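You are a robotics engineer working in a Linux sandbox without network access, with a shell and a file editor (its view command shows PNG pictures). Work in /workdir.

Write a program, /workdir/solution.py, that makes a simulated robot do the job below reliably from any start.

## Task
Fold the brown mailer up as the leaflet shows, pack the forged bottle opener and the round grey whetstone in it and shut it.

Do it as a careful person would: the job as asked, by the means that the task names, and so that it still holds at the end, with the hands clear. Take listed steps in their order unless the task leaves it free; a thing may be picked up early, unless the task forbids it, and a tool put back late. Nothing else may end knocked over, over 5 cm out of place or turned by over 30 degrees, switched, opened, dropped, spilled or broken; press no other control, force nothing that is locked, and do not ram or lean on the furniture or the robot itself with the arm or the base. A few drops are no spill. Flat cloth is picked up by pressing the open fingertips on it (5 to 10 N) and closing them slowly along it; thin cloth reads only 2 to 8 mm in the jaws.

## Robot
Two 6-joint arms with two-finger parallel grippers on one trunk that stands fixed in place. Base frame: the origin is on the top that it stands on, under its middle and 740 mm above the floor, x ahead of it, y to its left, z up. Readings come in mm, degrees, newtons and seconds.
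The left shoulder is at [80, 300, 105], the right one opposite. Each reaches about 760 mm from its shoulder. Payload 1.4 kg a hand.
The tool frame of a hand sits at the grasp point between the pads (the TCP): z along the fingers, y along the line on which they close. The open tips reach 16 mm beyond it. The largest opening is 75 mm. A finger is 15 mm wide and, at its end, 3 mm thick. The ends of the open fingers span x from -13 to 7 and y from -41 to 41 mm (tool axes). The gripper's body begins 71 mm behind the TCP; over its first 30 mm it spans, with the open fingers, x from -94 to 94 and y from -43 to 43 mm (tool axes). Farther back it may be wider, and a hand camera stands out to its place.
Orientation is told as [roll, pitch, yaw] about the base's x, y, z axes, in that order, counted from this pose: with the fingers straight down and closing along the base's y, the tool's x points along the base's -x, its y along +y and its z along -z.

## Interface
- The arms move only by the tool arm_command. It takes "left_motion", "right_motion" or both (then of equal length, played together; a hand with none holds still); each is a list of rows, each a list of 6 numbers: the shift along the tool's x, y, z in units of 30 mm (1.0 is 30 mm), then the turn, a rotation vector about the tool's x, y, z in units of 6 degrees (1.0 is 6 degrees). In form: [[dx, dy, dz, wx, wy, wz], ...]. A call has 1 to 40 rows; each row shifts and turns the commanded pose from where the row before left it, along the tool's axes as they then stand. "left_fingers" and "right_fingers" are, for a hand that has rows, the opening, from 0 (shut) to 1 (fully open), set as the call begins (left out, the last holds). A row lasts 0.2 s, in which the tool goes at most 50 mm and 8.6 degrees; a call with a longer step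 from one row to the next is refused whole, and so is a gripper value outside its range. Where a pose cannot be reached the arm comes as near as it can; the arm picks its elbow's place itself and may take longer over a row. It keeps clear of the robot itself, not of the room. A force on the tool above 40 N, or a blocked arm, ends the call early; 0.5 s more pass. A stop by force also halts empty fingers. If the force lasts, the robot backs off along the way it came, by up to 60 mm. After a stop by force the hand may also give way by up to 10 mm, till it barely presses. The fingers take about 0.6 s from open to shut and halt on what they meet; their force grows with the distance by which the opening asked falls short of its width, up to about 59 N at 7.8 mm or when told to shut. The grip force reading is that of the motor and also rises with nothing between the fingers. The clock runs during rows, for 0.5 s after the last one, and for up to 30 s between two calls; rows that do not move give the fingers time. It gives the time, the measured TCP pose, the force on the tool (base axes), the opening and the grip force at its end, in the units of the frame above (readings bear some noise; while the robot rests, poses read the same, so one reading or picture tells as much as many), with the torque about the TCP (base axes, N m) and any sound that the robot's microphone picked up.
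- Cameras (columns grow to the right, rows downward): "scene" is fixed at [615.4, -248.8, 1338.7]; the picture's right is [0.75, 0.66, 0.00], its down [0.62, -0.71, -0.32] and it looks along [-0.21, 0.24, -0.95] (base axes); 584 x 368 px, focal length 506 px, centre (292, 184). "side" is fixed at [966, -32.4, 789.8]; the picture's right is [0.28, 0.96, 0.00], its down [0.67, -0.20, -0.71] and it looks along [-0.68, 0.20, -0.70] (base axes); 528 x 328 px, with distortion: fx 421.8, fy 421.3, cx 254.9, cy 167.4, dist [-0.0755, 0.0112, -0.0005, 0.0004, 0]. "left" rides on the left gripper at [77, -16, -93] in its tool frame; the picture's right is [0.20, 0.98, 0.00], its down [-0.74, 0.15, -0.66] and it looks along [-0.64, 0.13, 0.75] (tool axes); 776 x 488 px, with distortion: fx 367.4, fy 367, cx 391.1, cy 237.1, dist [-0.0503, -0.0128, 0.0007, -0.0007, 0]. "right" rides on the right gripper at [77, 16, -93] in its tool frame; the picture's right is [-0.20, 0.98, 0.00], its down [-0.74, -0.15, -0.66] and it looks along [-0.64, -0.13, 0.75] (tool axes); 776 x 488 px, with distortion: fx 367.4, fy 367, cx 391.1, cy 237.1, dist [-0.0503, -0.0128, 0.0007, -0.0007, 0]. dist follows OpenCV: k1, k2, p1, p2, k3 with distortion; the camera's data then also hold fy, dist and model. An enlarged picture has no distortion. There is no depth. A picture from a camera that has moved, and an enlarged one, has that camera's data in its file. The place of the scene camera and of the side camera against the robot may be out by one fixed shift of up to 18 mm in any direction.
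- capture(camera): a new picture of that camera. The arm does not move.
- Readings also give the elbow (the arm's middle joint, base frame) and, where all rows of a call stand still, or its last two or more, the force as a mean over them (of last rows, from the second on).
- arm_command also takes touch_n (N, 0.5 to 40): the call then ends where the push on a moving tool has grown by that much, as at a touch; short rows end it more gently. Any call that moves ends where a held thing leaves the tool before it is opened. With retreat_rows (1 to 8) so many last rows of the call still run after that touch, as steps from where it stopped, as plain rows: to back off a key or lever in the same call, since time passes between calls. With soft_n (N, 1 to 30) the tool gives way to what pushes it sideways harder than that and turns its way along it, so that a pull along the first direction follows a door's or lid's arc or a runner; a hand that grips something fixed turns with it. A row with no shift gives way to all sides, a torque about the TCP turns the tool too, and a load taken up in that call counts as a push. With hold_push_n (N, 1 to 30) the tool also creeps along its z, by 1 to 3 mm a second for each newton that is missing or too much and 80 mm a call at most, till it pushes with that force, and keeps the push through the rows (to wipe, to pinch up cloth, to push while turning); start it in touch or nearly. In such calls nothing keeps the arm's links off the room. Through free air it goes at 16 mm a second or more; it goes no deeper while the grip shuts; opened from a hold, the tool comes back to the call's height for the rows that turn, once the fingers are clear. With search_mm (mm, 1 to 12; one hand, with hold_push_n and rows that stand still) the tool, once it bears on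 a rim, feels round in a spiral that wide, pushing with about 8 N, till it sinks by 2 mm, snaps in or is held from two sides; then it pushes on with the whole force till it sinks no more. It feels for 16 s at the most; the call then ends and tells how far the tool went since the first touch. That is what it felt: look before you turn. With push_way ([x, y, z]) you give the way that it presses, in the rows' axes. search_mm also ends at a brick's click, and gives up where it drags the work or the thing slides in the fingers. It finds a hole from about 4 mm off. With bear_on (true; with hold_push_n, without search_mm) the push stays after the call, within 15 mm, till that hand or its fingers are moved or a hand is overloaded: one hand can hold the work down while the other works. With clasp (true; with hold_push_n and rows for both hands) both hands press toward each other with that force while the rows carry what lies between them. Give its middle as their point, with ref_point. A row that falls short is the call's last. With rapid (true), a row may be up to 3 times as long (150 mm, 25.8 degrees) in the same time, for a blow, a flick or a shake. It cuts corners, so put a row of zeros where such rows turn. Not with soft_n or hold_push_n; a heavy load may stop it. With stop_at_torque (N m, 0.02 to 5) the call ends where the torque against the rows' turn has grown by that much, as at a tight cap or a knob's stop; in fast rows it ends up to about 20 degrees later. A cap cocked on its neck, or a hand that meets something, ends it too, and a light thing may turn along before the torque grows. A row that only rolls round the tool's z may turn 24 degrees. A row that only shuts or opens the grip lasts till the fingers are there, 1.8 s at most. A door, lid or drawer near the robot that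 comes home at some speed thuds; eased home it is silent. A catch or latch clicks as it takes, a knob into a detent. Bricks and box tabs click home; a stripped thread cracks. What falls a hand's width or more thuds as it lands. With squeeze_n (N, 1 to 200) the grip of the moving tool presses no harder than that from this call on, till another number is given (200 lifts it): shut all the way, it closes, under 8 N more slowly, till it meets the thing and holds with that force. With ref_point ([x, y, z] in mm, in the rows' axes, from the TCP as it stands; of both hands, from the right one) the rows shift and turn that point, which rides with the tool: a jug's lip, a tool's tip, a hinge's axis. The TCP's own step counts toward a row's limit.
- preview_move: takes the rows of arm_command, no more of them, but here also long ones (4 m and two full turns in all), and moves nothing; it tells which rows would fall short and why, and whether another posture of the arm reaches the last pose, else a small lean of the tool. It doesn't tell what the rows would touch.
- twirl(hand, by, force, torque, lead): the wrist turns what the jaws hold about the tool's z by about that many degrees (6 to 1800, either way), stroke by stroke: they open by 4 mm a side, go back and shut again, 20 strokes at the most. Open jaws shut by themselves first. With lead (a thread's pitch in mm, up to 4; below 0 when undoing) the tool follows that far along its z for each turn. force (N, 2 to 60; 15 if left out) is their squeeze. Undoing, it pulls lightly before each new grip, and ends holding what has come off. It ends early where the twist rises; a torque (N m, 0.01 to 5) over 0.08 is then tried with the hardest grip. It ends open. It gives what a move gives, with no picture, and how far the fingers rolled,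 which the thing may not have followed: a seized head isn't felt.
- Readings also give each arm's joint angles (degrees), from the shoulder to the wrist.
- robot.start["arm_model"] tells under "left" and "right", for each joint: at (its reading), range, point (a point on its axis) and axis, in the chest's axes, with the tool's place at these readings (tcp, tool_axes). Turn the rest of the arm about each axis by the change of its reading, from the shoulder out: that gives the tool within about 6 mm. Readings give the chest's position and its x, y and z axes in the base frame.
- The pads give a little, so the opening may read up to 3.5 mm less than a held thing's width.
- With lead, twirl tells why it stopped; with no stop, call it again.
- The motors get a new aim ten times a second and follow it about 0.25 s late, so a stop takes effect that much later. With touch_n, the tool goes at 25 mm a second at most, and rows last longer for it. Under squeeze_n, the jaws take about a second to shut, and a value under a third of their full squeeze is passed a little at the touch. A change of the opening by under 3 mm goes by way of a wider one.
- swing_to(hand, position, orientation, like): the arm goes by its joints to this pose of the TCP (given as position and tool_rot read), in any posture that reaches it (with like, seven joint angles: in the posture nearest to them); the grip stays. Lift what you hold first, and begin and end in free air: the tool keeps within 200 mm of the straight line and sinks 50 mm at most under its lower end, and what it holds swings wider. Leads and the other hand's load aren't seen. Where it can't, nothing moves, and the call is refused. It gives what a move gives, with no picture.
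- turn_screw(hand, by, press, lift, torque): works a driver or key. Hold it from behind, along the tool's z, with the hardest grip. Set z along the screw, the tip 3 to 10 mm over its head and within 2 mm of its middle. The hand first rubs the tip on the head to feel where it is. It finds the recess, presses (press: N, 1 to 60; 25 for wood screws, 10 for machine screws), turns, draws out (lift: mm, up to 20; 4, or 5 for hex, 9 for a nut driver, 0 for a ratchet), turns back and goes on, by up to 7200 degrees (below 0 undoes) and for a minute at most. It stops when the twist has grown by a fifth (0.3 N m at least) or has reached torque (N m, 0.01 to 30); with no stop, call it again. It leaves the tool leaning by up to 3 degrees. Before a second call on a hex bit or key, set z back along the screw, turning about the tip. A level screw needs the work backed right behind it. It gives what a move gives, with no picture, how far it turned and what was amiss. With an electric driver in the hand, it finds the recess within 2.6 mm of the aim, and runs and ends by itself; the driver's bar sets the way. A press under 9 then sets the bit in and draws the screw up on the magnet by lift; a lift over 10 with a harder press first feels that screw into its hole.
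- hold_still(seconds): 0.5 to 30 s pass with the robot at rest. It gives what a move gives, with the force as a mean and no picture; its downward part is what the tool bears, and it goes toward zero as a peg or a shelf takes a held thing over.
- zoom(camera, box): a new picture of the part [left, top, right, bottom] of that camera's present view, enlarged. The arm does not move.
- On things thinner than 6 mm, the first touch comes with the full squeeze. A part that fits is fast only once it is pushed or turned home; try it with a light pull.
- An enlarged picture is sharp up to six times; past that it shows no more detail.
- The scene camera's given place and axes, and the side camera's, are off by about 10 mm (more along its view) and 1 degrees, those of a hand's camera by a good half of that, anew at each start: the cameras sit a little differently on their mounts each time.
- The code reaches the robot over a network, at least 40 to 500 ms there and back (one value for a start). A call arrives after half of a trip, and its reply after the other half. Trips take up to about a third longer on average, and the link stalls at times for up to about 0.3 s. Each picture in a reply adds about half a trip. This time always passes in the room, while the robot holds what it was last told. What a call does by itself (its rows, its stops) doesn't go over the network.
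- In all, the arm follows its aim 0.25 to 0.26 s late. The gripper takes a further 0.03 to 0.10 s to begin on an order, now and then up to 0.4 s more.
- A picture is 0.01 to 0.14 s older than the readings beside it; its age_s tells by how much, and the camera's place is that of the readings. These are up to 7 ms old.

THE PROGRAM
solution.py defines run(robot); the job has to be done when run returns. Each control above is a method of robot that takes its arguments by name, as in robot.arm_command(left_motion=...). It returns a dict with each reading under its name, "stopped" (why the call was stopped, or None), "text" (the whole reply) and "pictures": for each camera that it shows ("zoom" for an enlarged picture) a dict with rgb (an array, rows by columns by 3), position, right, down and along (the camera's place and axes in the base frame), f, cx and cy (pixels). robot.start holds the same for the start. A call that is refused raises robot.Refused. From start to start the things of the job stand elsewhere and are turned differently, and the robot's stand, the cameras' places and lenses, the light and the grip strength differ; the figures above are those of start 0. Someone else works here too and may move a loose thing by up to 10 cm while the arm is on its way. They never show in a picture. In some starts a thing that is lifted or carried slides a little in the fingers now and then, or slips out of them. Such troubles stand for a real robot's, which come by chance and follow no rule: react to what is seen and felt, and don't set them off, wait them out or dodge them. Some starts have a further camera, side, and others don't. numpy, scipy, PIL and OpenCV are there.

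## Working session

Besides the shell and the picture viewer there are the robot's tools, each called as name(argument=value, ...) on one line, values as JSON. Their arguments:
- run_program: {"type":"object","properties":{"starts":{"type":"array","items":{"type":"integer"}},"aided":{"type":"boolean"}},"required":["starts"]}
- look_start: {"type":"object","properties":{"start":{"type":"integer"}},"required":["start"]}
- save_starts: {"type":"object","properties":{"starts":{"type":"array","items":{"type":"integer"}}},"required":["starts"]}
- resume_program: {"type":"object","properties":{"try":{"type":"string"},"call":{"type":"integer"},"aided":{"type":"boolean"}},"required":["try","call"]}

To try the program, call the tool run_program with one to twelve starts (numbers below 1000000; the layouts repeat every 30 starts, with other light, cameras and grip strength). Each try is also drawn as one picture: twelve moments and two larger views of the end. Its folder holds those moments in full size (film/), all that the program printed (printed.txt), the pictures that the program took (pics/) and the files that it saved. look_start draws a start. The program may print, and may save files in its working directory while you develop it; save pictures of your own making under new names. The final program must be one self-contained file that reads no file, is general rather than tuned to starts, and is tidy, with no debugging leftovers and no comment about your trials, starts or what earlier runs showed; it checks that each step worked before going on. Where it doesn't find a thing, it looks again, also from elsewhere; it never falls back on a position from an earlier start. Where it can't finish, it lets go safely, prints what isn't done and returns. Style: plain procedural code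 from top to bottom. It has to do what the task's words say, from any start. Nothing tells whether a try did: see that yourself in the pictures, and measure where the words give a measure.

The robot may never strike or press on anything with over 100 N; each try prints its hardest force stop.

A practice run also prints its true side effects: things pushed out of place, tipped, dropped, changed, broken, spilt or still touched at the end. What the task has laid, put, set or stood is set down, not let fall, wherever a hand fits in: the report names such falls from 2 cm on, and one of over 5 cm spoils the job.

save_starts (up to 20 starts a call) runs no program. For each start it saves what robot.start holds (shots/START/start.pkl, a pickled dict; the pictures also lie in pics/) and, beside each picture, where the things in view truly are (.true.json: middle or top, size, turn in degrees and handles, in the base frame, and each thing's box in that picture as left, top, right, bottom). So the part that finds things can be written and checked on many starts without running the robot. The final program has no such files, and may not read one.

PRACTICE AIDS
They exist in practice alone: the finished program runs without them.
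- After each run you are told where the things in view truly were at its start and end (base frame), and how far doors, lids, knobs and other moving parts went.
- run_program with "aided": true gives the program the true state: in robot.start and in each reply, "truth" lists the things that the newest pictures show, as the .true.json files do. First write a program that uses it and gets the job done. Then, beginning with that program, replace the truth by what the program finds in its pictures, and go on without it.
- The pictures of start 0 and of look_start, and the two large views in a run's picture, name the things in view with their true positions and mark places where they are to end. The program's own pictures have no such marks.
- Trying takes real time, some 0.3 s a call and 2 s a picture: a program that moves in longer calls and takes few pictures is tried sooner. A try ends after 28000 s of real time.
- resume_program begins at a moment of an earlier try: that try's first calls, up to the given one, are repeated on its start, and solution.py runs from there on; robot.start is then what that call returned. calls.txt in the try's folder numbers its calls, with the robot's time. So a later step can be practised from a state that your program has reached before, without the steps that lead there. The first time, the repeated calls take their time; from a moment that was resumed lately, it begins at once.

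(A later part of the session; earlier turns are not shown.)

View /workdir/tmp/s.png

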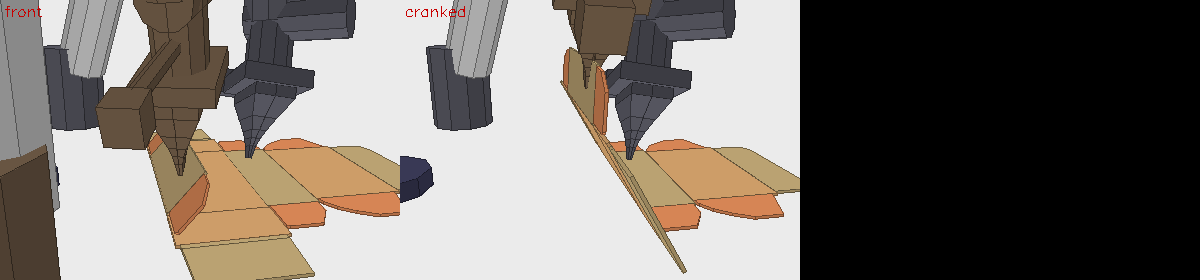

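```bash
cd /workdir; wc -l dev/*.py; cat dev/model.py dev/arm.py
```

```text
    12 dev/an.py
   227 dev/arm.py
    25 dev/build.py
    34 dev/clear.py
    51 dev/dbg.py
    29 dev/dry.py
    22 dev/e1.py
    16 dev/e10.py
     4 dev/e11.py
     7 dev/e12.py
    15 dev/e13.py
    45 dev/e14.py
    26 dev/e15.py
     6 dev/e16.py
     5 dev/e17.py
    17 dev/e2.py
    17 dev/e3.py
    30 dev/e4.py
    15 dev/e5.py
    13 dev/e6.py
    16 dev/e7.py
    21 dev/e8.py
    17 dev/e9.py
    77 dev/find.py
   100 dev/fit.py
    65 dev/fold.py
   212 dev/job.py
    24 dev/kin.py
    98 dev/lib0.py
   133 dev/model.py
    37 dev/opt.py
    12 dev/rep.py
   124 dev/see.py
    20 dev/selfc.py
    48 dev/selffit.py
     9 dev/sheet.py
   142 dev/sim.py
    27 dev/util.py
    24 dev/vt.py
  1822 total
import numpy as np
import cv2
from scipy.optimize import least_squares
from scipy.spatial.transform import Rotation


def spin(axis, degrees):
    """Rotation matrix about an axis."""
    axis = np.asarray(axis, float)
    return Rotation.from_rotvec(axis / np.linalg.norm(axis) * np.radians(degrees)).as_matrix()


def unit(v):
    v = np.asarray(v, float)
    return v / np.linalg.norm(v)


def mirrored(half):
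    """A whole outline from its half on the +x side."""
    return half + [(-x, y) for x, y in reversed(half)]


# The mailer's cut, lying flat: x along the box, y toward the lid. A panel has a
# parent, a point on its crease, the way it lies from that crease, and an outline.
CARD = 3.0
PANELS = {
    "base": (None, (0, 0), (0, 1), mirrored([(98.3, -52.5), (98.3, 52.5)])),
    "front": ("base", (0, -52.5), (0, -1), mirrored([(95.2, -111.1), (95.2, -52.5)])),
    "back": ("base", (0, 52.5), (0, 1), mirrored([(95.2, 52.5), (95.2, 111.4)])),
    "lid": ("back", (0, 111.4), (0, 1), mirrored([(87.6, 111.4), (87.6, 213.3)])),
    "tuck": ("lid", (0, 213.3), (0, 1), mirrored(
        [(82.4, 213.3), (82.4, 245), (80.4, 254), (74.5, 261.5), (61.5, 265.5)])),
}
EAR = [(95.2, 55.5), (139.7, 55.8), (142.9, 58.9), (142.9, 93.2), (118.2, 107.5), (95.2, 109)]
for tag, sx in (("+", 1), ("-", -1)):
    for name, parent, crease, outline in (
            ("front ear", "front", 95.2, [(x, -y) for x, y in reversed(EAR)]),
            ("back ear", "back", 95.2, EAR),
            ("outer", "base", 98.3, [(98.3, -53.4), (157.4, -53.5), (157.4, 53.5), (98.3, 53.4)]),
            ("top", "outer" + tag, 157.4, [(157.4, -49.6), (164.1, -49.3), (164.1, 49.3), (157.4, 49.6)]),
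            ("inner", "top" + tag, 164.1, [(164.1, -49.3), (220.5, -46.5), (220.5, 46.5), (164.1, 49.3)]),
            ("wing", "lid", 87.6, [(87.6, 114), (96.5, 115.3), (111.4, 124.2), (124.8, 138.6),
                                   (136.6, 157.1), (136.7, 188.3), (87.6, 206.1)])):
        PANELS[name + tag] = (parent, (sx * crease, 0), (sx, 0), [(sx * x, y) for x, y in outline][::sx])
NAMES = list(PANELS)
SLOTS = [[(sx * 89.2, sy * 16.5), (sx * 94, sy * 16.5), (sx * 94, sy * 38.5), (sx * 89.2, sy * 38.5)][::-sx * sy]
         for sx in (1, -1) for sy in (1, -1)]
NOTCH = [(-10.8 * np.cos(a), -111.1 + 10.8 * np.sin(a)) for a in np.linspace(0.1, np.pi - 0.1, 6)]


def panel_frames(folds):
    """Each panel's turn and shift from the flat cut, for fold angles in degrees."""
    turns, shifts = np.tile(np.eye(3), (len(NAMES), 1, 1)), np.zeros((len(NAMES), 3))
    for i, name in enumerate(NAMES[1:], 1):
        parent, (px, py), (dx, dy), _ = PANELS[name]
        j, a = NAMES.index(parent), np.radians(folds.get(name, 0.0))
        k = np.array([[0, 0, -dx], [0, 0, -dy], [dx, dy, 0.0]])
        turn = np.eye(3) + np.sin(a) * k + (1 - np.cos(a)) * k @ k
        pivot = np.array([px, py, CARD / 2])
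        turns[i], shifts[i] = turns[j] @ turn, shifts[j] + turns[j] @ (pivot - turn @ pivot)
    return turns, shifts


def inside(name, xy, margin=0.0):
    """Which flat points lie within a panel's outline."""
    a = np.array(PANELS[name][3], float)
    e = np.roll(a, -1, 0) - a
    n = np.stack([e[:, 1], -e[:, 0]], 1) / np.linalg.norm(e, axis=1)[:, None]
    return np.all(xy @ n.T - np.sum(a * n, 1) < margin, axis=-1)


def edge_samples(step):
    """Points along cut edges and creases: panel, place, outward normal, panel beyond a crease or -1."""
    rows = []
    loops = [(i, PANELS[name][3] + PANELS[name][3][:1]) for i, name in enumerate(NAMES)]
    loops += [(0, slot + slot[:1]) for slot in SLOTS] + [(1, NOTCH)]
    for i, loop in loops:
        for a, b in zip(np.array(loop[:-1], float), np.array(loop[1:], float)):
            length = np.linalg.norm(b - a)
            normal = np.array([b[1] - a[1], a[0] - b[0]]) / length
            count = int(round(length / step))
            for t in (np.arange(count) + 0.5) / max(count, 1):
                p = a + t * (b - a)
                beyond = [j for j, other in enumerate(NAMES) if j != i and inside(other, p + 0.7 * normal)]
                if NAMES[i] == "front" and loop is not NOTCH and p[1] < -110 and abs(p[0]) < 12:
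                    continue
                if beyond and PANELS[NAMES[beyond[0]]][0] != NAMES[i]:
                    continue
                rows.append((i, *p, *normal, beyond[0] if beyond else -1))
    rows = np.array(rows)
    return rows[:, 0].astype(int), rows[:, 1:3], rows[:, 3:5], rows[:, 5].astype(int)


def project(pic, points):
    """Pixels of points, and their depths."""
    d = (np.asarray(points, float) - pic["position"]) @ np.stack([pic["right"], pic["down"], pic["along"]], 1)
    z = np.maximum(d[..., 2], 1e-3)
    x, y = d[..., 0] / z, d[..., 1] / z
    if "dist" in pic:
        k1, k2, p1, p2, k3 = pic["dist"]
        r2 = np.minimum(x * x + y * y, 2.2)
        k = 1 + r2 * (k1 + r2 * (k2 + r2 * k3))
        x, y = x * k + 2 * p1 * x * y + p2 * (r2 + 2 * x * x), y * k + p1 * (r2 + 2 * y * y) + 2 * p2 * x * y
    return np.stack([pic["cx"] + pic["f"] * x, pic["cy"] + pic.get("fy", pic["f"]) * y], -1), d[..., 2]


def rays(pic, pixels):
    """Directions in which pixels look."""
    k = np.array([[pic["f"], 0, pic["cx"]], [0, pic.get("fy", pic["f"]), pic["cy"]], [0, 0, 1]], float)
    xy = cv2.undistortPoints(np.asarray(pixels, float).reshape(-1, 1, 2), k, np.asarray(pic.get("dist", np.zeros(5)), float))[:, 0]
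    return xy[:, :1] * pic["right"] + xy[:, 1:] * pic["down"] + pic["along"]


def moved(pic, turn, shift, about):
    """The picture with its camera turned about a point and shifted."""
    out = dict(pic)
    out["position"] = about + turn @ (pic["position"] - about) + shift
    for key in ("right", "down", "along"):
        out[key] = turn @ pic[key]
    return out


def sample(image, uv):
    """Values of an image at pixels of any shape."""
    flat = uv.reshape(-1, uv.shape[-2], 2).astype(np.float32)
    out = cv2.remap(image, flat[..., 0], flat[..., 1], cv2.INTER_LINEAR, borderMode=cv2.BORDER_REPLICATE)
    return out.reshape(uv.shape[:-1] + image.shape[2:])


def tint(rgb):
    """Log brightness and two log colour ratios."""
    g = np.log(rgb.astype(np.float32) + 6)
    return np.stack([g.mean(-1), g[..., 0] - g[..., 1], g[..., 1] - g[..., 2]], -1)


# The arms: joint ranges, stiffness (N mm per radian) and link lengths.
SIDE = {"left": 1, "right": -1}
RANGE = np.array([[-148, 173], [-88, 118], [2, 175], [-88, 88], [2, 178], [-118, 118]], float)
STIFFNESS = np.array([80, 80, 80, 10, 10, 10]) * 1e3
UPPER, FORE, FORE_BEND, WRIST, TOOL = 264.0, 252.24, np.radians(13.76), 74.0, np.array([44.1, 0, 165.9])
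UP, TIP = np.array([0, 0, 1.0]), np.array([0, 0, 16.0])
FINGER = [(16, -5, 5, 0, 2.5), (0, -13, 7, 0, 4.5), (-10, -24, 7, 0, 6.5), (-20, -35, 7, 0, 10),
          (-35, -52, 8, 0, 16.5), (-57, -85, 10, 0, 26)]
state = {}


def about(i, angle):
    """Rotation about the x, y or z axis, in radians."""
    m, j, k = np.eye(3), (i + 1) % 3, (i + 2) % 3
    m[j, j] = m[k, k] = np.cos(angle)
    m[k, j], m[j, k] = np.sin(angle), -np.sin(angle)
    return m


def turn_of(matrix):
    """Rotation vector in degrees."""
    return np.degrees(Rotation.from_matrix(matrix).as_rotvec())


def forward(hand, joints):
    """Place and axes of the TCP."""
    s, q = SIDE[hand], np.radians(joints)
    a, b, c = q[1], q[1] + q[2] - FORE_BEND, q[1] + q[2] + q[3]
    swing = about(2, -s * q[0])
    wrist = swing @ [20 + UPPER * np.sin(a) + FORE * np.sin(b) + WRIST * np.sin(c), 0,
                     UPPER * np.cos(a) + FORE * np.cos(b) + WRIST * np.cos(c)] + [60, 300 * s, 105]
    axes = swing @ about(1, c) @ about(0, -s * (q[4] - np.pi / 2)) @ about(2, -s * q[5])
    return wrist + axes @ TOOL, axes


def inverse(hand, place, axes):
    """Joint angles for a pose of the TCP, and by how much they stay within reach."""
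    s = SIDE[hand]
    w = place - axes @ TOOL - [60, 300 * s, 105]
    swing = np.arctan2(w[1], w[0])
    m = about(2, -swing) @ axes
    pitch = np.arctan2(m[0, 2], m[2, 2]) % (2 * np.pi)
    r, z = np.hypot(w[0], w[1]) - 20 - WRIST * np.sin(pitch), w[2] - WRIST * np.cos(pitch)
    bend = np.arccos(np.clip((r * r + z * z - UPPER ** 2 - FORE ** 2) / (2 * UPPER * FORE), -1, 1))
    lift = np.arctan2(r, z) - np.arctan2(FORE * np.sin(bend), UPPER + FORE * np.cos(bend))
    q = np.degrees([-s * swing, lift, bend + FORE_BEND, pitch - lift - bend - FORE_BEND,
                    np.pi / 2 - s * np.arcsin(np.clip(-m[1, 2], -1, 1)), -s * np.arctan2(m[1, 0], m[1, 1])])
    return q, min(np.min(q - RANGE[:, 0]), np.min(RANGE[:, 1] - q), UPPER + FORE - np.hypot(r, z))


def jacobian(hand, joints, point):
    """Shift of a point of the tool (mm) and the tool's turn (degrees) for one degree of each joint."""
    place, axes = forward(hand, joints)
    columns = []
    for step in np.eye(6) * 0.01:
        p, r = forward(hand, joints + step)
        d = r @ axes.T
        columns.append(np.r_[p + r @ point - place - axes @ point, np.degrees([d[2, 1], d[0, 2], d[1, 0]])] / 0.01)
    return np.array(columns).T


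def call(name, **arguments):
    """One call to the robot; keeps the newest readings."""
    reply = getattr(state["robot"], name)(**arguments)
    if "left_position" in reply:
        state["reply"] = reply
    return reply


def joints_read(hand):
    return np.delete(np.array(state["reply"][hand + "_joint angles"], float), 2)


def joints_now(hand):
    """The joint readings, refined by the pose reading."""
    reply = state["reply"]
    axes = Rotation.from_euler("xyz", reply[hand + "_tool_rot"], degrees=True).as_matrix() @ np.diag([-1.0, 1, -1])
    q = joints_read(hand)
    p, r = forward(hand, q)
    slope = jacobian(hand, q, np.zeros(3))
    miss = np.r_[reply[hand + "_position"] - p, turn_of(axes @ r.T)]
    weight = np.diag([1, 1, 1, 4, 4, 4]) / 0.3 ** 2
    return q + np.linalg.solve(slope.T @ weight @ slope + np.eye(6) / 0.12 ** 2, slope.T @ weight @ miss)


def offsets(hand):
    """By how much the true joint angles differ from their readings."""
    return state["belief"][3:9] if hand == "left" else state["belief"][9:15]


def box_frame():
    x, y, yaw = state["belief"][:3]
    return np.array([x, y, 0.0]), spin(UP, yaw)


def width(hand):
    return state["reply"][hand + "_width"]


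def hand_pose(hand, point=TIP):
    """Where a point of the tool truly is, and the tool's axes, in the box's frame."""
    p, r = forward(hand, joints_now(hand) + offsets(hand))
    centre, frame = box_frame()
    return frame.T @ (p + r @ point - centre), frame.T @ r


def pose(place, axes, point=TIP, push=(0, 0, 0)):
    """A waypoint in the box's frame: that point of the tool at that place, pushing with that force."""
    return np.array(place, float), axes, np.array(point, float), np.array(push, float)


def pointing(z, x):
    """Tool axes with the fingers along z and the camera's side toward x."""
    z = unit(z)
    x = unit(np.array(x, float) - z * np.dot(x, z))
    return np.stack([x, np.cross(z, x), z], 1)


def solve(hand, waypoint):
    """Joint readings at a waypoint, the extra aim that gives its push, and the room left in reach."""
    place, axes, point, push = waypoint
    centre, frame = box_frame()
    q, room = inverse(hand, centre + frame @ (place - axes @ point), frame @ axes)
    extra = np.zeros(6)
    if push.any():
        extra = np.degrees(np.degrees(jacobian(hand, q, point)[:3].T @ (frame @ push)) / STIFFNESS)
    q = q - offsets(hand)
    return q, extra, min(room, inverse(hand, *forward(hand, q + extra))[1])


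def trace(hand, waypoints, step, turn):
    """Joint goals and extra aims, one for each row, along straight lines through the waypoints."""
    p, r = forward(hand, state["goal"][hand] + offsets(hand))
    centre, frame = box_frame()
    p, r, had, out = frame.T @ (p - centre), frame.T @ r, state["extra"][hand], []
    for place, axes, point, push in waypoints:
        start, rotation = p + r @ point, turn_of(axes @ r.T)
        extra = solve(hand, (place, axes, point, push))[1]
        count = int(np.ceil(max(np.linalg.norm(place - start) / step, np.linalg.norm(rotation) / turn,
                                np.abs(extra - had).max() / 2.5, 1)))
        for t in np.arange(1, count + 1) / count:
            between = Rotation.from_rotvec(np.radians(rotation * t)).as_matrix() @ r
            q, _, room = solve(hand, pose(start + t * (place - start), between, point))
            if room < 0:
                raise Stuck("the %s arm cannot reach its way" % hand)
            out.append((q, had + t * (extra - had)))
        p, r, had = place - axes @ point, axes, extra
    return out


def take_stock(hand):
    """Takes the measured pose as the commanded one, as the robot does at the start and after a stop."""
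    q = joints_now(hand)
    state["goal"][hand], state["aim"][hand] = q, forward(hand, q)
    state["extra"][hand], state["lead"][hand] = np.zeros(6), np.zeros(6)


def play(plans, fingers=None, rest=0, **options):
    """Runs joint goals on one or both arms, leading each joint by its friction."""
    fingers, count = fingers or {}, max(len(plan) for plan in plans.values())
    aims = {}
    for hand, plan in plans.items():
        plan = plan or [(state["goal"][hand], state["extra"][hand])]
        at, lead, aims[hand] = joints_now(hand), state["lead"][hand], []
        if state["extra"][hand].any():
            at = state["goal"][hand]
        for q, extra in plan + plan[-1:] * (max(count, 1) - len(plan)):
            moving = np.abs(q - at) > 0.1
            lead = np.where(moving, np.sign(q - at), lead)
            at = np.where(moving, q, at)
            aims[hand].append(np.clip(q + extra + lead * state["slack"][hand] + state["bias"][hand],
                                      RANGE[:, 0] + 0.5, RANGE[:, 1] - 0.5))
        state["goal"][hand], state["extra"][hand], state["lead"][hand] = *plan[-1], lead
    rows = {hand: [] for hand in plans}
    for i in range(max(count, 1)):
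        ends = {hand: forward(hand, aims[hand][i]) for hand in plans}
        parts = max(int(max(np.linalg.norm(ends[h][0] - state["aim"][h][0]) / 48,
                            np.linalg.norm(turn_of(state["aim"][h][1].T @ ends[h][1])) / 8.4)) + 1 for h in plans)
        for hand in plans:
            (p, r), (p1, r1) = state["aim"][hand], ends[hand]
            rotation = turn_of(r.T @ r1) / parts
            for _ in range(parts):
                rows[hand].append([float(v) for v in np.r_[r.T @ (p1 - p) / parts / 30, rotation / 6]])
                r = r @ Rotation.from_rotvec(np.radians(rotation)).as_matrix()
            state["aim"][hand] = ends[hand]
    for hand in plans:
        rows[hand] += [[0.0] * 6] * rest
    for first in range(0, len(rows[hand]), 40):
        arguments = {h + "_motion": rows[h][first:first + 40] for h in plans}
        arguments.update({h + "_fingers": float(np.clip(mm / 75, 0, 1)) for h, mm in fingers.items()})
        reply = call("arm_command", **arguments, **options)
        if reply["stopped"] or "out of reach" in reply["text"]:
            for hand in plans:
                take_stock(hand)
            raise Stuck("a move was stopped: %s" % (reply["stopped"] or "out of reach"))


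def move(hand, waypoints, opening=None, step=20, turn=6, rest=0, **options):
    """Moves one hand along straight lines; step and turn are those of a row of 0.2 s."""
    play({hand: trace(hand, waypoints, step, turn)}, None if opening is None else {hand: opening}, rest, **options)


def swing(goals, fingers=None):
    """Moves hands through free air to lists of joint angles."""
    plans = {}
    for hand, stations in goals.items():
        q, plans[hand] = state["goal"][hand], []
        for goal in np.array(stations, float):
            count = int(np.abs((goal - q) / [5, 5, 6, 7, 7, 8]).max()) + 2
            plans[hand] += [(q + (goal - q) * t, np.zeros(6)) for t in np.arange(1, count + 1) / count]
            q = goal
    play(plans, fingers)


def travel(waypoints, fingers=None):
    """Moves hands through free air, joint by joint."""
    goals = {hand: [solve(hand, waypoint) for waypoint in way] for hand, way in waypoints.items()}
    for hand, way in goals.items():
        if min(room for _, _, room in way) < 0:
            raise Stuck("the %s arm cannot reach its goal" % hand)
    swing({hand: [q for q, _, _ in way] for hand, way in goals.items()}, fingers)


class Stuck(Exception):
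    """A step that cannot be done."""
```

```bash
cd /workdir; cat dev/see.py dev/job.py dev/fold.py dev/e17.py
```

```text
def finger_points(opening, side):
    """Corners of one finger in the tool's frame, section by section."""
    return np.array([[(x, side * (opening / 2 + y), z) for x in (x0, x1) for y in (y0, y1)] for z, x0, x1, y0, y1 in FINGER], float)


def tool_view(hand):
    """A new picture of a hand's camera, with the camera's place in the tool's frame."""
    pic = dict(call("capture", camera=hand)["pictures"][hand])
    s = SIDE[hand]
    u, _, v = np.linalg.svd([[0.2028 * s, 0.9792, 0], [-0.7390, 0.1531 * s, -0.6561], [-0.6425, 0.1331 * s, 0.7547]])
    pic["right"], pic["down"], pic["along"] = u @ v
    pic["position"] = np.array([77.3, -15.7 * s, -93.2])
    return moved(pic, *state["mount"][hand], np.zeros(3))


def find_tip(pic, opening, side):
    """The middle of the last few pixels of a fingertip that is seen against the card."""
    tip, root = project(pic, [[3, side * (opening / 2 + 1.5), 16], [3, side * (opening / 2 + 4.5), -10]])[0]
    corner, ahead = tip.astype(int) - [60, 40], unit(tip - root)
    part = tint(cv2.GaussianBlur(pic["rgb"], (0, 0), 0.7))[corner[1]:corner[1] + 115, corner[0]:corner[0] + 120]
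    warmth = cv2.GaussianBlur(part[..., 0] + part[..., 1] + part[..., 2], (0, 0), 1.0)
    level = (np.percentile(warmth, 3) + np.percentile(warmth, 60)) / 2
    blob = cv2.morphologyEx((warmth < level).astype(np.uint8), cv2.MORPH_OPEN, np.ones((5, 5), np.uint8))
    count, labels, stats, _ = cv2.connectedComponentsWithStats(blob)
    if count < 2:
        return None
    points = np.argwhere(labels == 1 + np.argmax(stats[1:, 4]))[:, ::-1]
    end = points[np.argsort(points @ ahead)[-30:]].mean(0) + corner
    size = 4
    grid = (np.stack(np.meshgrid(*[np.arange(-16 * size, 16 * size + 1) / size] * 2), -1) + end)
    bright = sample(pic["rgb"].astype(np.float32), grid) @ np.array([0.6, 0.4, 0], np.float32)
    bright = cv2.GaussianBlur(bright, (0, 0), 2.0)
    near = np.linalg.norm(grid - end + 7 * ahead, axis=-1) < 3
    dark, light = np.median(bright[near]), np.median(bright[(grid - end) @ ahead > 7])
    if light < 1.25 * dark:
        return None
    blob = cv2.morphologyEx((bright < (dark + light) / 2).astype(np.uint8), cv2.MORPH_OPEN, np.ones((13, 13), np.uint8))
    labels = cv2.connectedComponents(blob)[1]
    points = grid[labels == np.median(labels[near])]
    return points[np.argsort(points @ ahead)[-70 * size * size:]].mean(0)


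def find_mount(hand):
    """Finds how a hand's camera sits, from its open fingertips over the card."""
    state["mount"][hand] = np.eye(3), np.zeros(3)
    pic, opening = tool_view(hand), 75.0
    tips = [find_tip(pic, opening, side) for side in (-1, 1)]
    if tips[0] is None or tips[1] is None:
        return False
    marks = np.array([[TIP_MARK[0], side * (opening / 2 + TIP_MARK[1]), TIP_MARK[2]] for side in (-1, 1)])
    spread, x = np.array([0.4, 0.4, 0.4, 6, 6, 6]), np.zeros(6)

    def mount(x):
        turn = Rotation.from_rotvec(np.radians(x[:3])).as_matrix()
        return turn, x[3:] + pic["position"] - turn @ pic["position"]

    def miss(x):
        return np.r_[(project(moved(pic, *mount(x), np.zeros(3)), marks)[0] - tips).ravel() / 0.5, x / spread]

    fit = least_squares(miss, x)
    state["mount"][hand] = mount(fit.x)
    return np.sum(fit.fun ** 2) < 60


TIP_MARK = (3.3, 1.8, 15.8)


def finger_mask(pic, opening):
    """Where the hand's own fingers are in its picture."""
    mask = np.zeros(pic["rgb"].shape[:2], np.uint8)
    for side in (-1, 1):
        sections = project(pic, finger_points(opening, side))[0]
        for a, b in zip(sections[:-1], sections[1:]):
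            cv2.fillConvexPoly(mask, cv2.convexHull(np.clip(np.r_[a, b], -3000, 3000).astype(np.int32)), 1)
    mask[int(0.8 * len(mask)):] = 1
    return cv2.dilate(mask, np.ones((17, 17), np.uint8))


def doubt(place=0.0, yaw=0.0):
    """Allows that the box has moved by about that much."""
    state["spread"][:3, :3] += np.diag([place, place, yaw]) ** 2


def look(hand, loose=None, reaches=(24, 12, 6, 4, 3), share=0.35):
    """Fits the mailer in a hand's picture; corrects the box's place, the arm's offsets and the loose folds."""
    pic = tool_view(hand)
    block, q = finger_mask(pic, width(hand)), joints_now(hand)
    own = slice(3, 9) if hand == "left" else slice(9, 15)
    change = np.abs(q - state["looked"][hand]).max()
    state["spread"][own, own] += np.eye(6) * (0.1 + 0.01 * min(change, 60)) ** 2
    state["looked"][hand] = q
    tip, axes = hand_pose(hand)
    slope, frame = np.zeros((6, 15)), box_frame()[1]
    arm = jacobian(hand, q + offsets(hand), TIP)
    slope[:3, own], slope[3:, own] = frame.T @ arm[3:], frame.T @ arm[:3]
    slope[3:, :2], slope[2, 2], slope[3:, 2] = -frame.T[:, :2], -1, -np.radians(np.cross(UP, tip))
    expected = slope @ state["spread"] @ slope.T
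    sd = np.sqrt(np.diag(expected))
    fit = fit_view(moved(pic, axes, tip - axes @ TIP, np.zeros(3)), state["folds"], loose or {},
                   2 * sd[:3] + 0.5, 2 * sd[3:] + 1.5, tip, reaches, block)
    if fit is None or fit["good"] < 40 or fit["share"] < share:
        return None
    gain = state["spread"] @ slope.T @ np.linalg.inv(expected + fit["cover"][:6, :6] + np.diag([0.1] * 3 + [0.2] * 3) ** 2)
    state["belief"] += gain @ fit["change"][:6]
    state["spread"] = (np.eye(15) - gain @ slope) @ state["spread"]
    state["folds"] = fit["folds"]
    return fit


def begin(robot):
    state.update(robot=robot, reply=robot.start, belief=np.zeros(15), folds={}, calibrated=set(),
                 spread=np.diag([15.0, 15, 2] + [0.7, 1, 1, 2.5, 2.5, 2.5] * 2) ** 2)
    state["scene error"] = np.zeros(3)
    for key in ("goal", "aim", "extra", "lead", "slack", "bias", "mount", "looked"):
        state[key] = {}
    for hand in SIDE:
        q = joints_now(hand)
        state["goal"][hand], state["looked"][hand], state["aim"][hand] = q, q, forward(hand, q)
        for key in ("extra", "lead", "bias"):
            state[key][hand] = np.zeros(6)
        state["slack"][hand] = np.array([0.33, 0.75, 0.5, 0.33, 0.5, 0.5])
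        state["mount"][hand] = np.eye(3), np.zeros(3)


# Where the mailer is folded (x, y, yaw), and where its middle is kept while it is turned there.
BENCH, TURNING_SPOT, MIDDLE = np.array([230.0, 4, -90]), np.array([236.0, 4]), np.array([0, 40.0, 0])
ALOFT = [0, -5, 62, 70, 90, 0]
HAND = {1: "right", -1: "left"}
TAG = {1: "+", -1: "-"}
X, Y = np.array([1.0, 0, 0]), np.array([0, 1.0, 0])


def to_box(point):
    centre, frame = box_frame()
    return frame.T @ (np.array(point, float) - centre)


def wrapped(degrees):
    return (degrees + 180) % 360 - 180


def leaning(toward, tilt, camera):
    """Tool axes with the hand leaning that way from upright, and its camera on the given side."""
    return spin(np.cross(UP, toward), tilt) @ pointing(-UP, camera)


def posed(s, out, back, camera):
    """Tool axes of the hand on side s, leaning outward and toward the lid; its camera is outward (0) or in front (90)."""
    lean = np.array([s * out, back, 1e-9])
    return leaning(lean * [1, 1, 0] + 1e-9 * X, np.hypot(out, back), spin(UP, -s * camera) @ X * s)


def facing(hand, place, tilt=12, roll=60):
    """Tool axes at a place for a hand that leans toward its own shoulder, its camera rolled aside."""
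    back = unit((to_box([60, 300 * SIDE[hand], 0]) - place) * [1, 1, 0])
    return leaning(back, tilt, spin(UP, roll * SIDE[hand]) @ back)


def both(waypoints, step=20, turn=6, **options):
    """Moves several hands at once along straight lines."""
    play({hand: trace(hand, way, step, turn) for hand, way in waypoints.items()}, **options)


def grip(hand, opening, squeeze=200, rest=2):
    play({hand: []}, {hand: opening}, rest, squeeze_n=squeeze)


def lift(*hands, by=40):
    """Takes the strain out of the arms where they stand, then lifts the hands."""
    ways = {}
    for hand in hands:
        place, axes = hand_pose(hand)
        ways[hand] = [pose(place, axes, push=(0, 0, -4))] if state["extra"][hand].any() else []
        ways[hand] += [pose(place + 4 * UP, axes), pose(place + by * UP, axes)]
    both(ways, step=12)


def bear_down(spots, force):
    """Sets fingertips on the card: {hand: (place, axes)}."""
    both({hand: [pose(place + 12 * UP, axes)] for hand, (place, axes) in spots.items()})
    both({hand: [pose(place - UP, axes), pose(place - UP, axes, push=-force * UP)] for hand, (place, axes) in spots.items()}, step=5)


def rise():
    """Takes both hands straight up, above all that stands on the table, and ahead of their shoulders."""
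    ways = {}
    for hand in SIDE:
        place, axes = hand_pose(hand)
        back = facing(hand, place, 0, 0)[:, 0]
        ways[hand] = [pose([*place[:2], z], spin(np.cross(UP, back), tilt) @ axes) for z, tilt in ((140, 8), (220, 24), (320, 44))]
    both(ways, step=30)
    swing({hand: [ALOFT] for hand in SIDE})


def on_card(point, margin=14):
    ring = point[:2] + margin * np.array([(np.cos(a), np.sin(a)) for a in np.arange(12) * np.pi / 6] + [(0, 0)])
    return np.any([inside(name, ring, 0.1) for name in NAMES], 0).all()


def slide(grips, goal):
    """Slides the flat mailer toward (x, y, yaw) under one fingertip or two: {hand: point of the card}."""
    force, creep = 8.0, 1.2
    bear_down({hand: (p, facing(hand, p)) for hand, p in grips.items()}, force)
    middle, angle = np.mean(list(grips.values()), 0), wrapped(goal[2] - state["belief"][2])
    shift = to_box([*goal[:2], 0] + spin(UP, goal[2]) @ middle) - middle
    count = int(max(np.linalg.norm(shift) / 14, abs(angle) / 4)) + 2
    ways = {}
    for hand, p in grips.items():
        path = [middle + t * shift + spin(UP, t * angle) @ (p - middle) - UP for t in np.linspace(0, creep, count + 1)]
        ways[hand] = [pose(b, facing(hand, b), push=force * (0.5 * unit(b - a + 1e-6) - UP)) for a, b in zip(path, path[1:])]
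    both(ways, step=50, turn=30)
    lift(*grips)
    state["belief"][:3] = goal
    find_flat(grips)


def find_flat(hands):
    """Finds the flat mailer again near where it was thought to be, under these hands."""
    expected = state["belief"][:3].copy()
    for camera in ["scene", *hands]:
        found, _ = find_blank(picture(camera), expected, 130, expected[2] + np.arange(-40, 41, 2))
        if found is not None:
            state["belief"][:3] = found + (state["scene error"] if camera == "scene" else 0)
            doubt(12, 3)
            if any(look(hand, reaches=WIDE, share=0.55) for hand in hands):
                if camera == "scene":
                    state["scene error"] = state["belief"][:3] - found
                return
    raise Stuck("the mailer is not where it was expected")


def hover(grips):
    """Brings hands over points of the flat card, looks, and shuts the fingers."""
    known = {hand: hand in state["calibrated"] for hand in grips}
    travel({hand: [pose(p + 45 * UP, facing(hand, p))] for hand, p in grips.items()}, {hand: 0 if known[hand] else 75 for hand in grips})
    state["calibrated"] |= {hand for hand in grips if not known[hand] and find_mount(hand)}
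    if not any([look(hand, reaches=WIDE, share=0.55) for hand in grips]):
        find_flat(grips)
    if not all(known.values()):
        play({hand: [] for hand in grips}, {hand: 0 for hand in grips}, 2)


WIDE = (40, 24, 12, 6, 4, 3)


def spot_for(yaw):
    """The mailer's place when its middle is on the turning spot."""
    return np.r_[TURNING_SPOT - (spin(UP, yaw) @ MIDDLE)[:2], yaw]


def elbow_room(hand, point):
    """How freely a hand works at a point: neither too near the robot nor too far from it."""
    reach = np.linalg.norm(to_box([60, 300 * SIDE[hand], 0]) - point)
    return min(reach - 200, 520 - reach, np.linalg.norm(to_box([10, 0, 0]) - point) - 160, 60)


def place_mailer():
    """Slides the flat mailer in front of the robot and turns its lid away from it."""
    for _ in range(12):
        miss = BENCH - state["belief"][:3]
        miss[2] = wrapped(miss[2])
        goal = spot_for(state["belief"][2])
        if np.linalg.norm(miss[:2]) < 14 and abs(miss[2]) < 4:
            return
        if np.linalg.norm(goal[:2] - state["belief"][:2]) > (35 if abs(miss[2]) > 20 else 65):
            options = [(hand, np.array([x, y, CARD])) for hand in SIDE for x in (-75, 0, 75) for y in (-85, -20, 40, 90, 160)]
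            hand, point = max(options, key=lambda option: elbow_room(*option) - np.linalg.norm(option[1] - MIDDLE) / 4)
            grips = {hand: point}
            swing({other: [ALOFT] for other in SIDE if other != hand})
        elif abs(miss[2]) > 20:
            stroke = miss[2] / np.ceil((abs(miss[2]) - 8) / 55)
            across = spin(UP, 90 - 0.58 * stroke - state["belief"][2]) @ X * 125
            middles = sorted((np.array([x, y, CARD]) for x in range(-40, 41, 5) for y in range(-10, 81, 5)), key=lambda p: np.linalg.norm(p - MIDDLE))
            middle = next(p for p in middles if on_card(p + across) and on_card(p - across))
            grips, goal = {"left": middle + across, "right": middle - across}, spot_for(state["belief"][2] + stroke)
        else:
            grips, goal = {HAND[s]: np.array([128.0 * s, 35, CARD]) for s in HAND}, BENCH
        hover(grips)
        slide(grips, goal)
        say("slid")
    raise Stuck("the mailer would not slide into place")


def fold(name):
    return state["folds"].get(name, 0.0)


def on_panel(name, folds, x, y, off=0.0):
    """The point that lies that far off a panel's outer face, and the panel's axes, at these folds."""
    turns, shifts = panel_frames({**state["folds"], **folds})
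    i = NAMES.index(name)
    return turns[i] @ [x, y, -off] + shifts[i], turns[i]


def prise():
    """Lifts the front wall off the table: one finger pins the base, the other holds the wall's edge by friction."""
    hand, flat, length, peak = "right", leaning(X, 12, X), 58.6, 58
    side = np.sign(flat[1, 1])

    def rolled(roll, opening, back=0, force=0):
        axes = spin(-X, roll) @ flat
        return pose([45, inset - 52.5, CARD - 1] - back * axes[:, 2], axes, TIP + side * opening / 2 * Y, -force * UP)

    def edge(angle):
        run, rise = inset + length * np.cos(np.radians(angle)), length * np.sin(np.radians(angle))
        return np.hypot(run, rise), np.degrees(np.arctan2(rise, run))

    for attempt in range(3):
        angle = max(fold("front"), 0)
        if angle >= 24:
            break
        inset = np.sqrt(70.5 ** 2 - (length * np.sin(np.radians(angle))) ** 2) - length * np.cos(np.radians(angle))
        (span, slope), (end_span, end_slope) = edge(angle), edge(peak)
        start = max(slope - 10, min(slope / 3, 3) - 4)
        end, narrow = start + end_slope - slope, np.cos(np.radians(slope - start))
        if attempt == 0:
            travel({hand: [rolled(start, 75, 70), rolled(start, 75, 25)]}, {hand: 75})
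            look(hand, {"front": 8})
        move(hand, [rolled(start, 75, 25), rolled(start, 75, 8)], step=10)
        look(hand, {"front": 8})
        move(hand, [rolled(start, 75), rolled(start, 75, 0, 10)], step=5)
        say("  landed %.1f" % start, hand)
        move(hand, [rolled(start, span * narrow, 0, 10)], 45, rest=6, squeeze_n=11)
        say("  pinched %.1f" % (span * narrow), hand)
        move(hand, [rolled(start, span * narrow, 0, 20)], rest=1)
        for k in (0.25, 0.5, 0.75, 1):
            move(hand, [rolled(start + k * (end - start), (span + k * k * (end_span - span)) * narrow, 0, 20)], turn=3.5)
            say("  rolled %.1f" % (end_span * narrow), hand)
        move(hand, [rolled(end, 75, 0, 15)], 75, rest=1, squeeze_n=200)
        move(hand, [rolled(end, 75, -1, 3), rolled(end - 10, 75, 25)], step=10)
        doubt(2, 1)
        state["folds"]["front"] = max(fold("front"), 14)
        look(hand, {"front": 12})
    say("prised", hand)


def porch(s, camera=45):
    """Where the hand on side s waits and looks, clear of the flaps."""
    return pose([190 * s, -5, 95], posed(s, 18, -8, camera))


def withdraw(s, shift, *way, end=True):
    """Takes a hand off the card by a shift, then along that way to its porch."""
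    hand = HAND[s]
    place, axes = hand_pose(hand)
    ease = [pose(place, axes, push=-3 * UP), pose(place + 3 * UP, axes)] if state["extra"][hand].any() else []
    move(hand, ease + [pose(place + shift, axes), *way] + [porch(s)] * end, step=25, turn=8)


def hold(s, place, axes, force=15, opening=50, way=()):
    """Presses the mailer on the table with both fingertips of a hand."""
    place = np.array(place, float)
    move(HAND[s], [*way, pose(place + 70 * UP, axes), pose(place + 22 * UP, axes)], opening, step=25, turn=8)
    look(HAND[s])
    move(HAND[s], [pose(place + 5 * UP, axes), pose(place - UP, axes), pose(place - UP, axes, push=-force * UP)], step=8)


def raise_front():
    """Folds the front wall well past upright with the right fingertip, so that it stays standing."""
    def at_edge(angle, push=0.0, away=0.0, up=0.0):
        axes, edge = posed(1, 17, -16, 25), on_panel("front", {"front": angle}, 60, -111.1)[0]
        return pose(edge + min(12, edge[2] - 3) * axes[:, 2] - (4 + away) * Y + up * UP, axes, push=push * spin(-X, angle / 2) @ Y)

    def behind(angle, r):
        return pose(on_panel("front", {"front": angle}, 45, -52.5 - r, 3)[0], posed(1, 17, -8, 20))

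    angle = fold("front")
    move("right", [at_edge(angle, away=12, up=60), at_edge(angle, away=12, up=12)], 0)
    look("right", {"front": 5})
    angle = fold("front")
    move("right", [at_edge(angle, away=9)] + [at_edge(a, 3) for a in np.arange(angle, max(angle + 1, 60), 10)], step=6); say("met", "right")
    move("right", [behind(a, r) for a, r in ((85, 44), (105, 43), (125, 42), (152, 41))], step=10); say("over", "right"); shot("front", (500, -100, 200))
    move("right", [behind(a, 47) for a in (125, 100, 72)] + [at_edge(72, away=6, up=35)], step=15)
    state["folds"]["front"] = 82
    look("right", {"front": 8}); say("front", "right")


def raise_back():
    """Creases the back wall: with it flat on the table, the base is swung right over it by the front wall."""
    axes, lean = posed(1, 28, 0, 0), fold("front") - 90

    def cranked(back, force=0.0, slid=0.0, up=0.0):
        turn, radial = spin(-X, max(lean * (1 - back / 90), back - 95, 0.0 if back > 90 else -90)), spin(-X, back) @ -Y
        return pose([50, 52.5 - slid, CARD / 2] + 105 * radial + (32 + up) * turn @ UP, turn @ axes, push=-force * radial)

    move("right", [cranked(0, up=45)], 30)
    move("right", [cranked(0)], step=10)
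    grip("right", 0); say("gripped", "right")
    move("right", [cranked(back) for back in range(10, 71, 10)] + [cranked(78, 6)], step=14); say("cranked", "right"); shot("cranked", (500, -100, 200))
    withdraw(-1, [-10, 5, 30], pose([-170, 95, 120], posed(-1, 25, -10, 20)), pose([-215, 30, 140], posed(-1, 25, -15, 30)), end=False)
    move("right", [cranked(back, 6, slid) for back, slid in ((90, 0), (102, 0), (114, 8), (126, 45), (134, 75), (140, 100))], step=12); say("over", "right"); shot("over", (500, -100, 200))
    move("right", [cranked(back, 0, slid) for back, slid in ((126, 60), (110, 30), (90, 15), (70, 0), (50, 0), (30, 0), (15, 0), (0, 0))], step=16); say("flat", "right"); shot("flat", (500, -100, 200))
    state["folds"].update(back=82)
    doubt(4, 2)
    hold(-1, [-55, 0, CARD], posed(-1, 18, -8, 10), opening=40)
    grip("right", 30)
    move("right", [cranked(0, up=50)]); say("free")
    state["folds"].update(front=50)
    look("right", {"front": 25, "back": 8})
def trial():
    if not BLOB: state['belief'][:3]=true_box(); state['folds']=true_folds()
    travel({HAND[s]:[porch(s)] for s in HAND})
    hold(-1, [-55, 80, CARD], posed(-1, 20, 10, 0), opening=0)
    raise_front(); mark('front'); raise_back(); mark('back'); raise_front(); mark('walls')
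```

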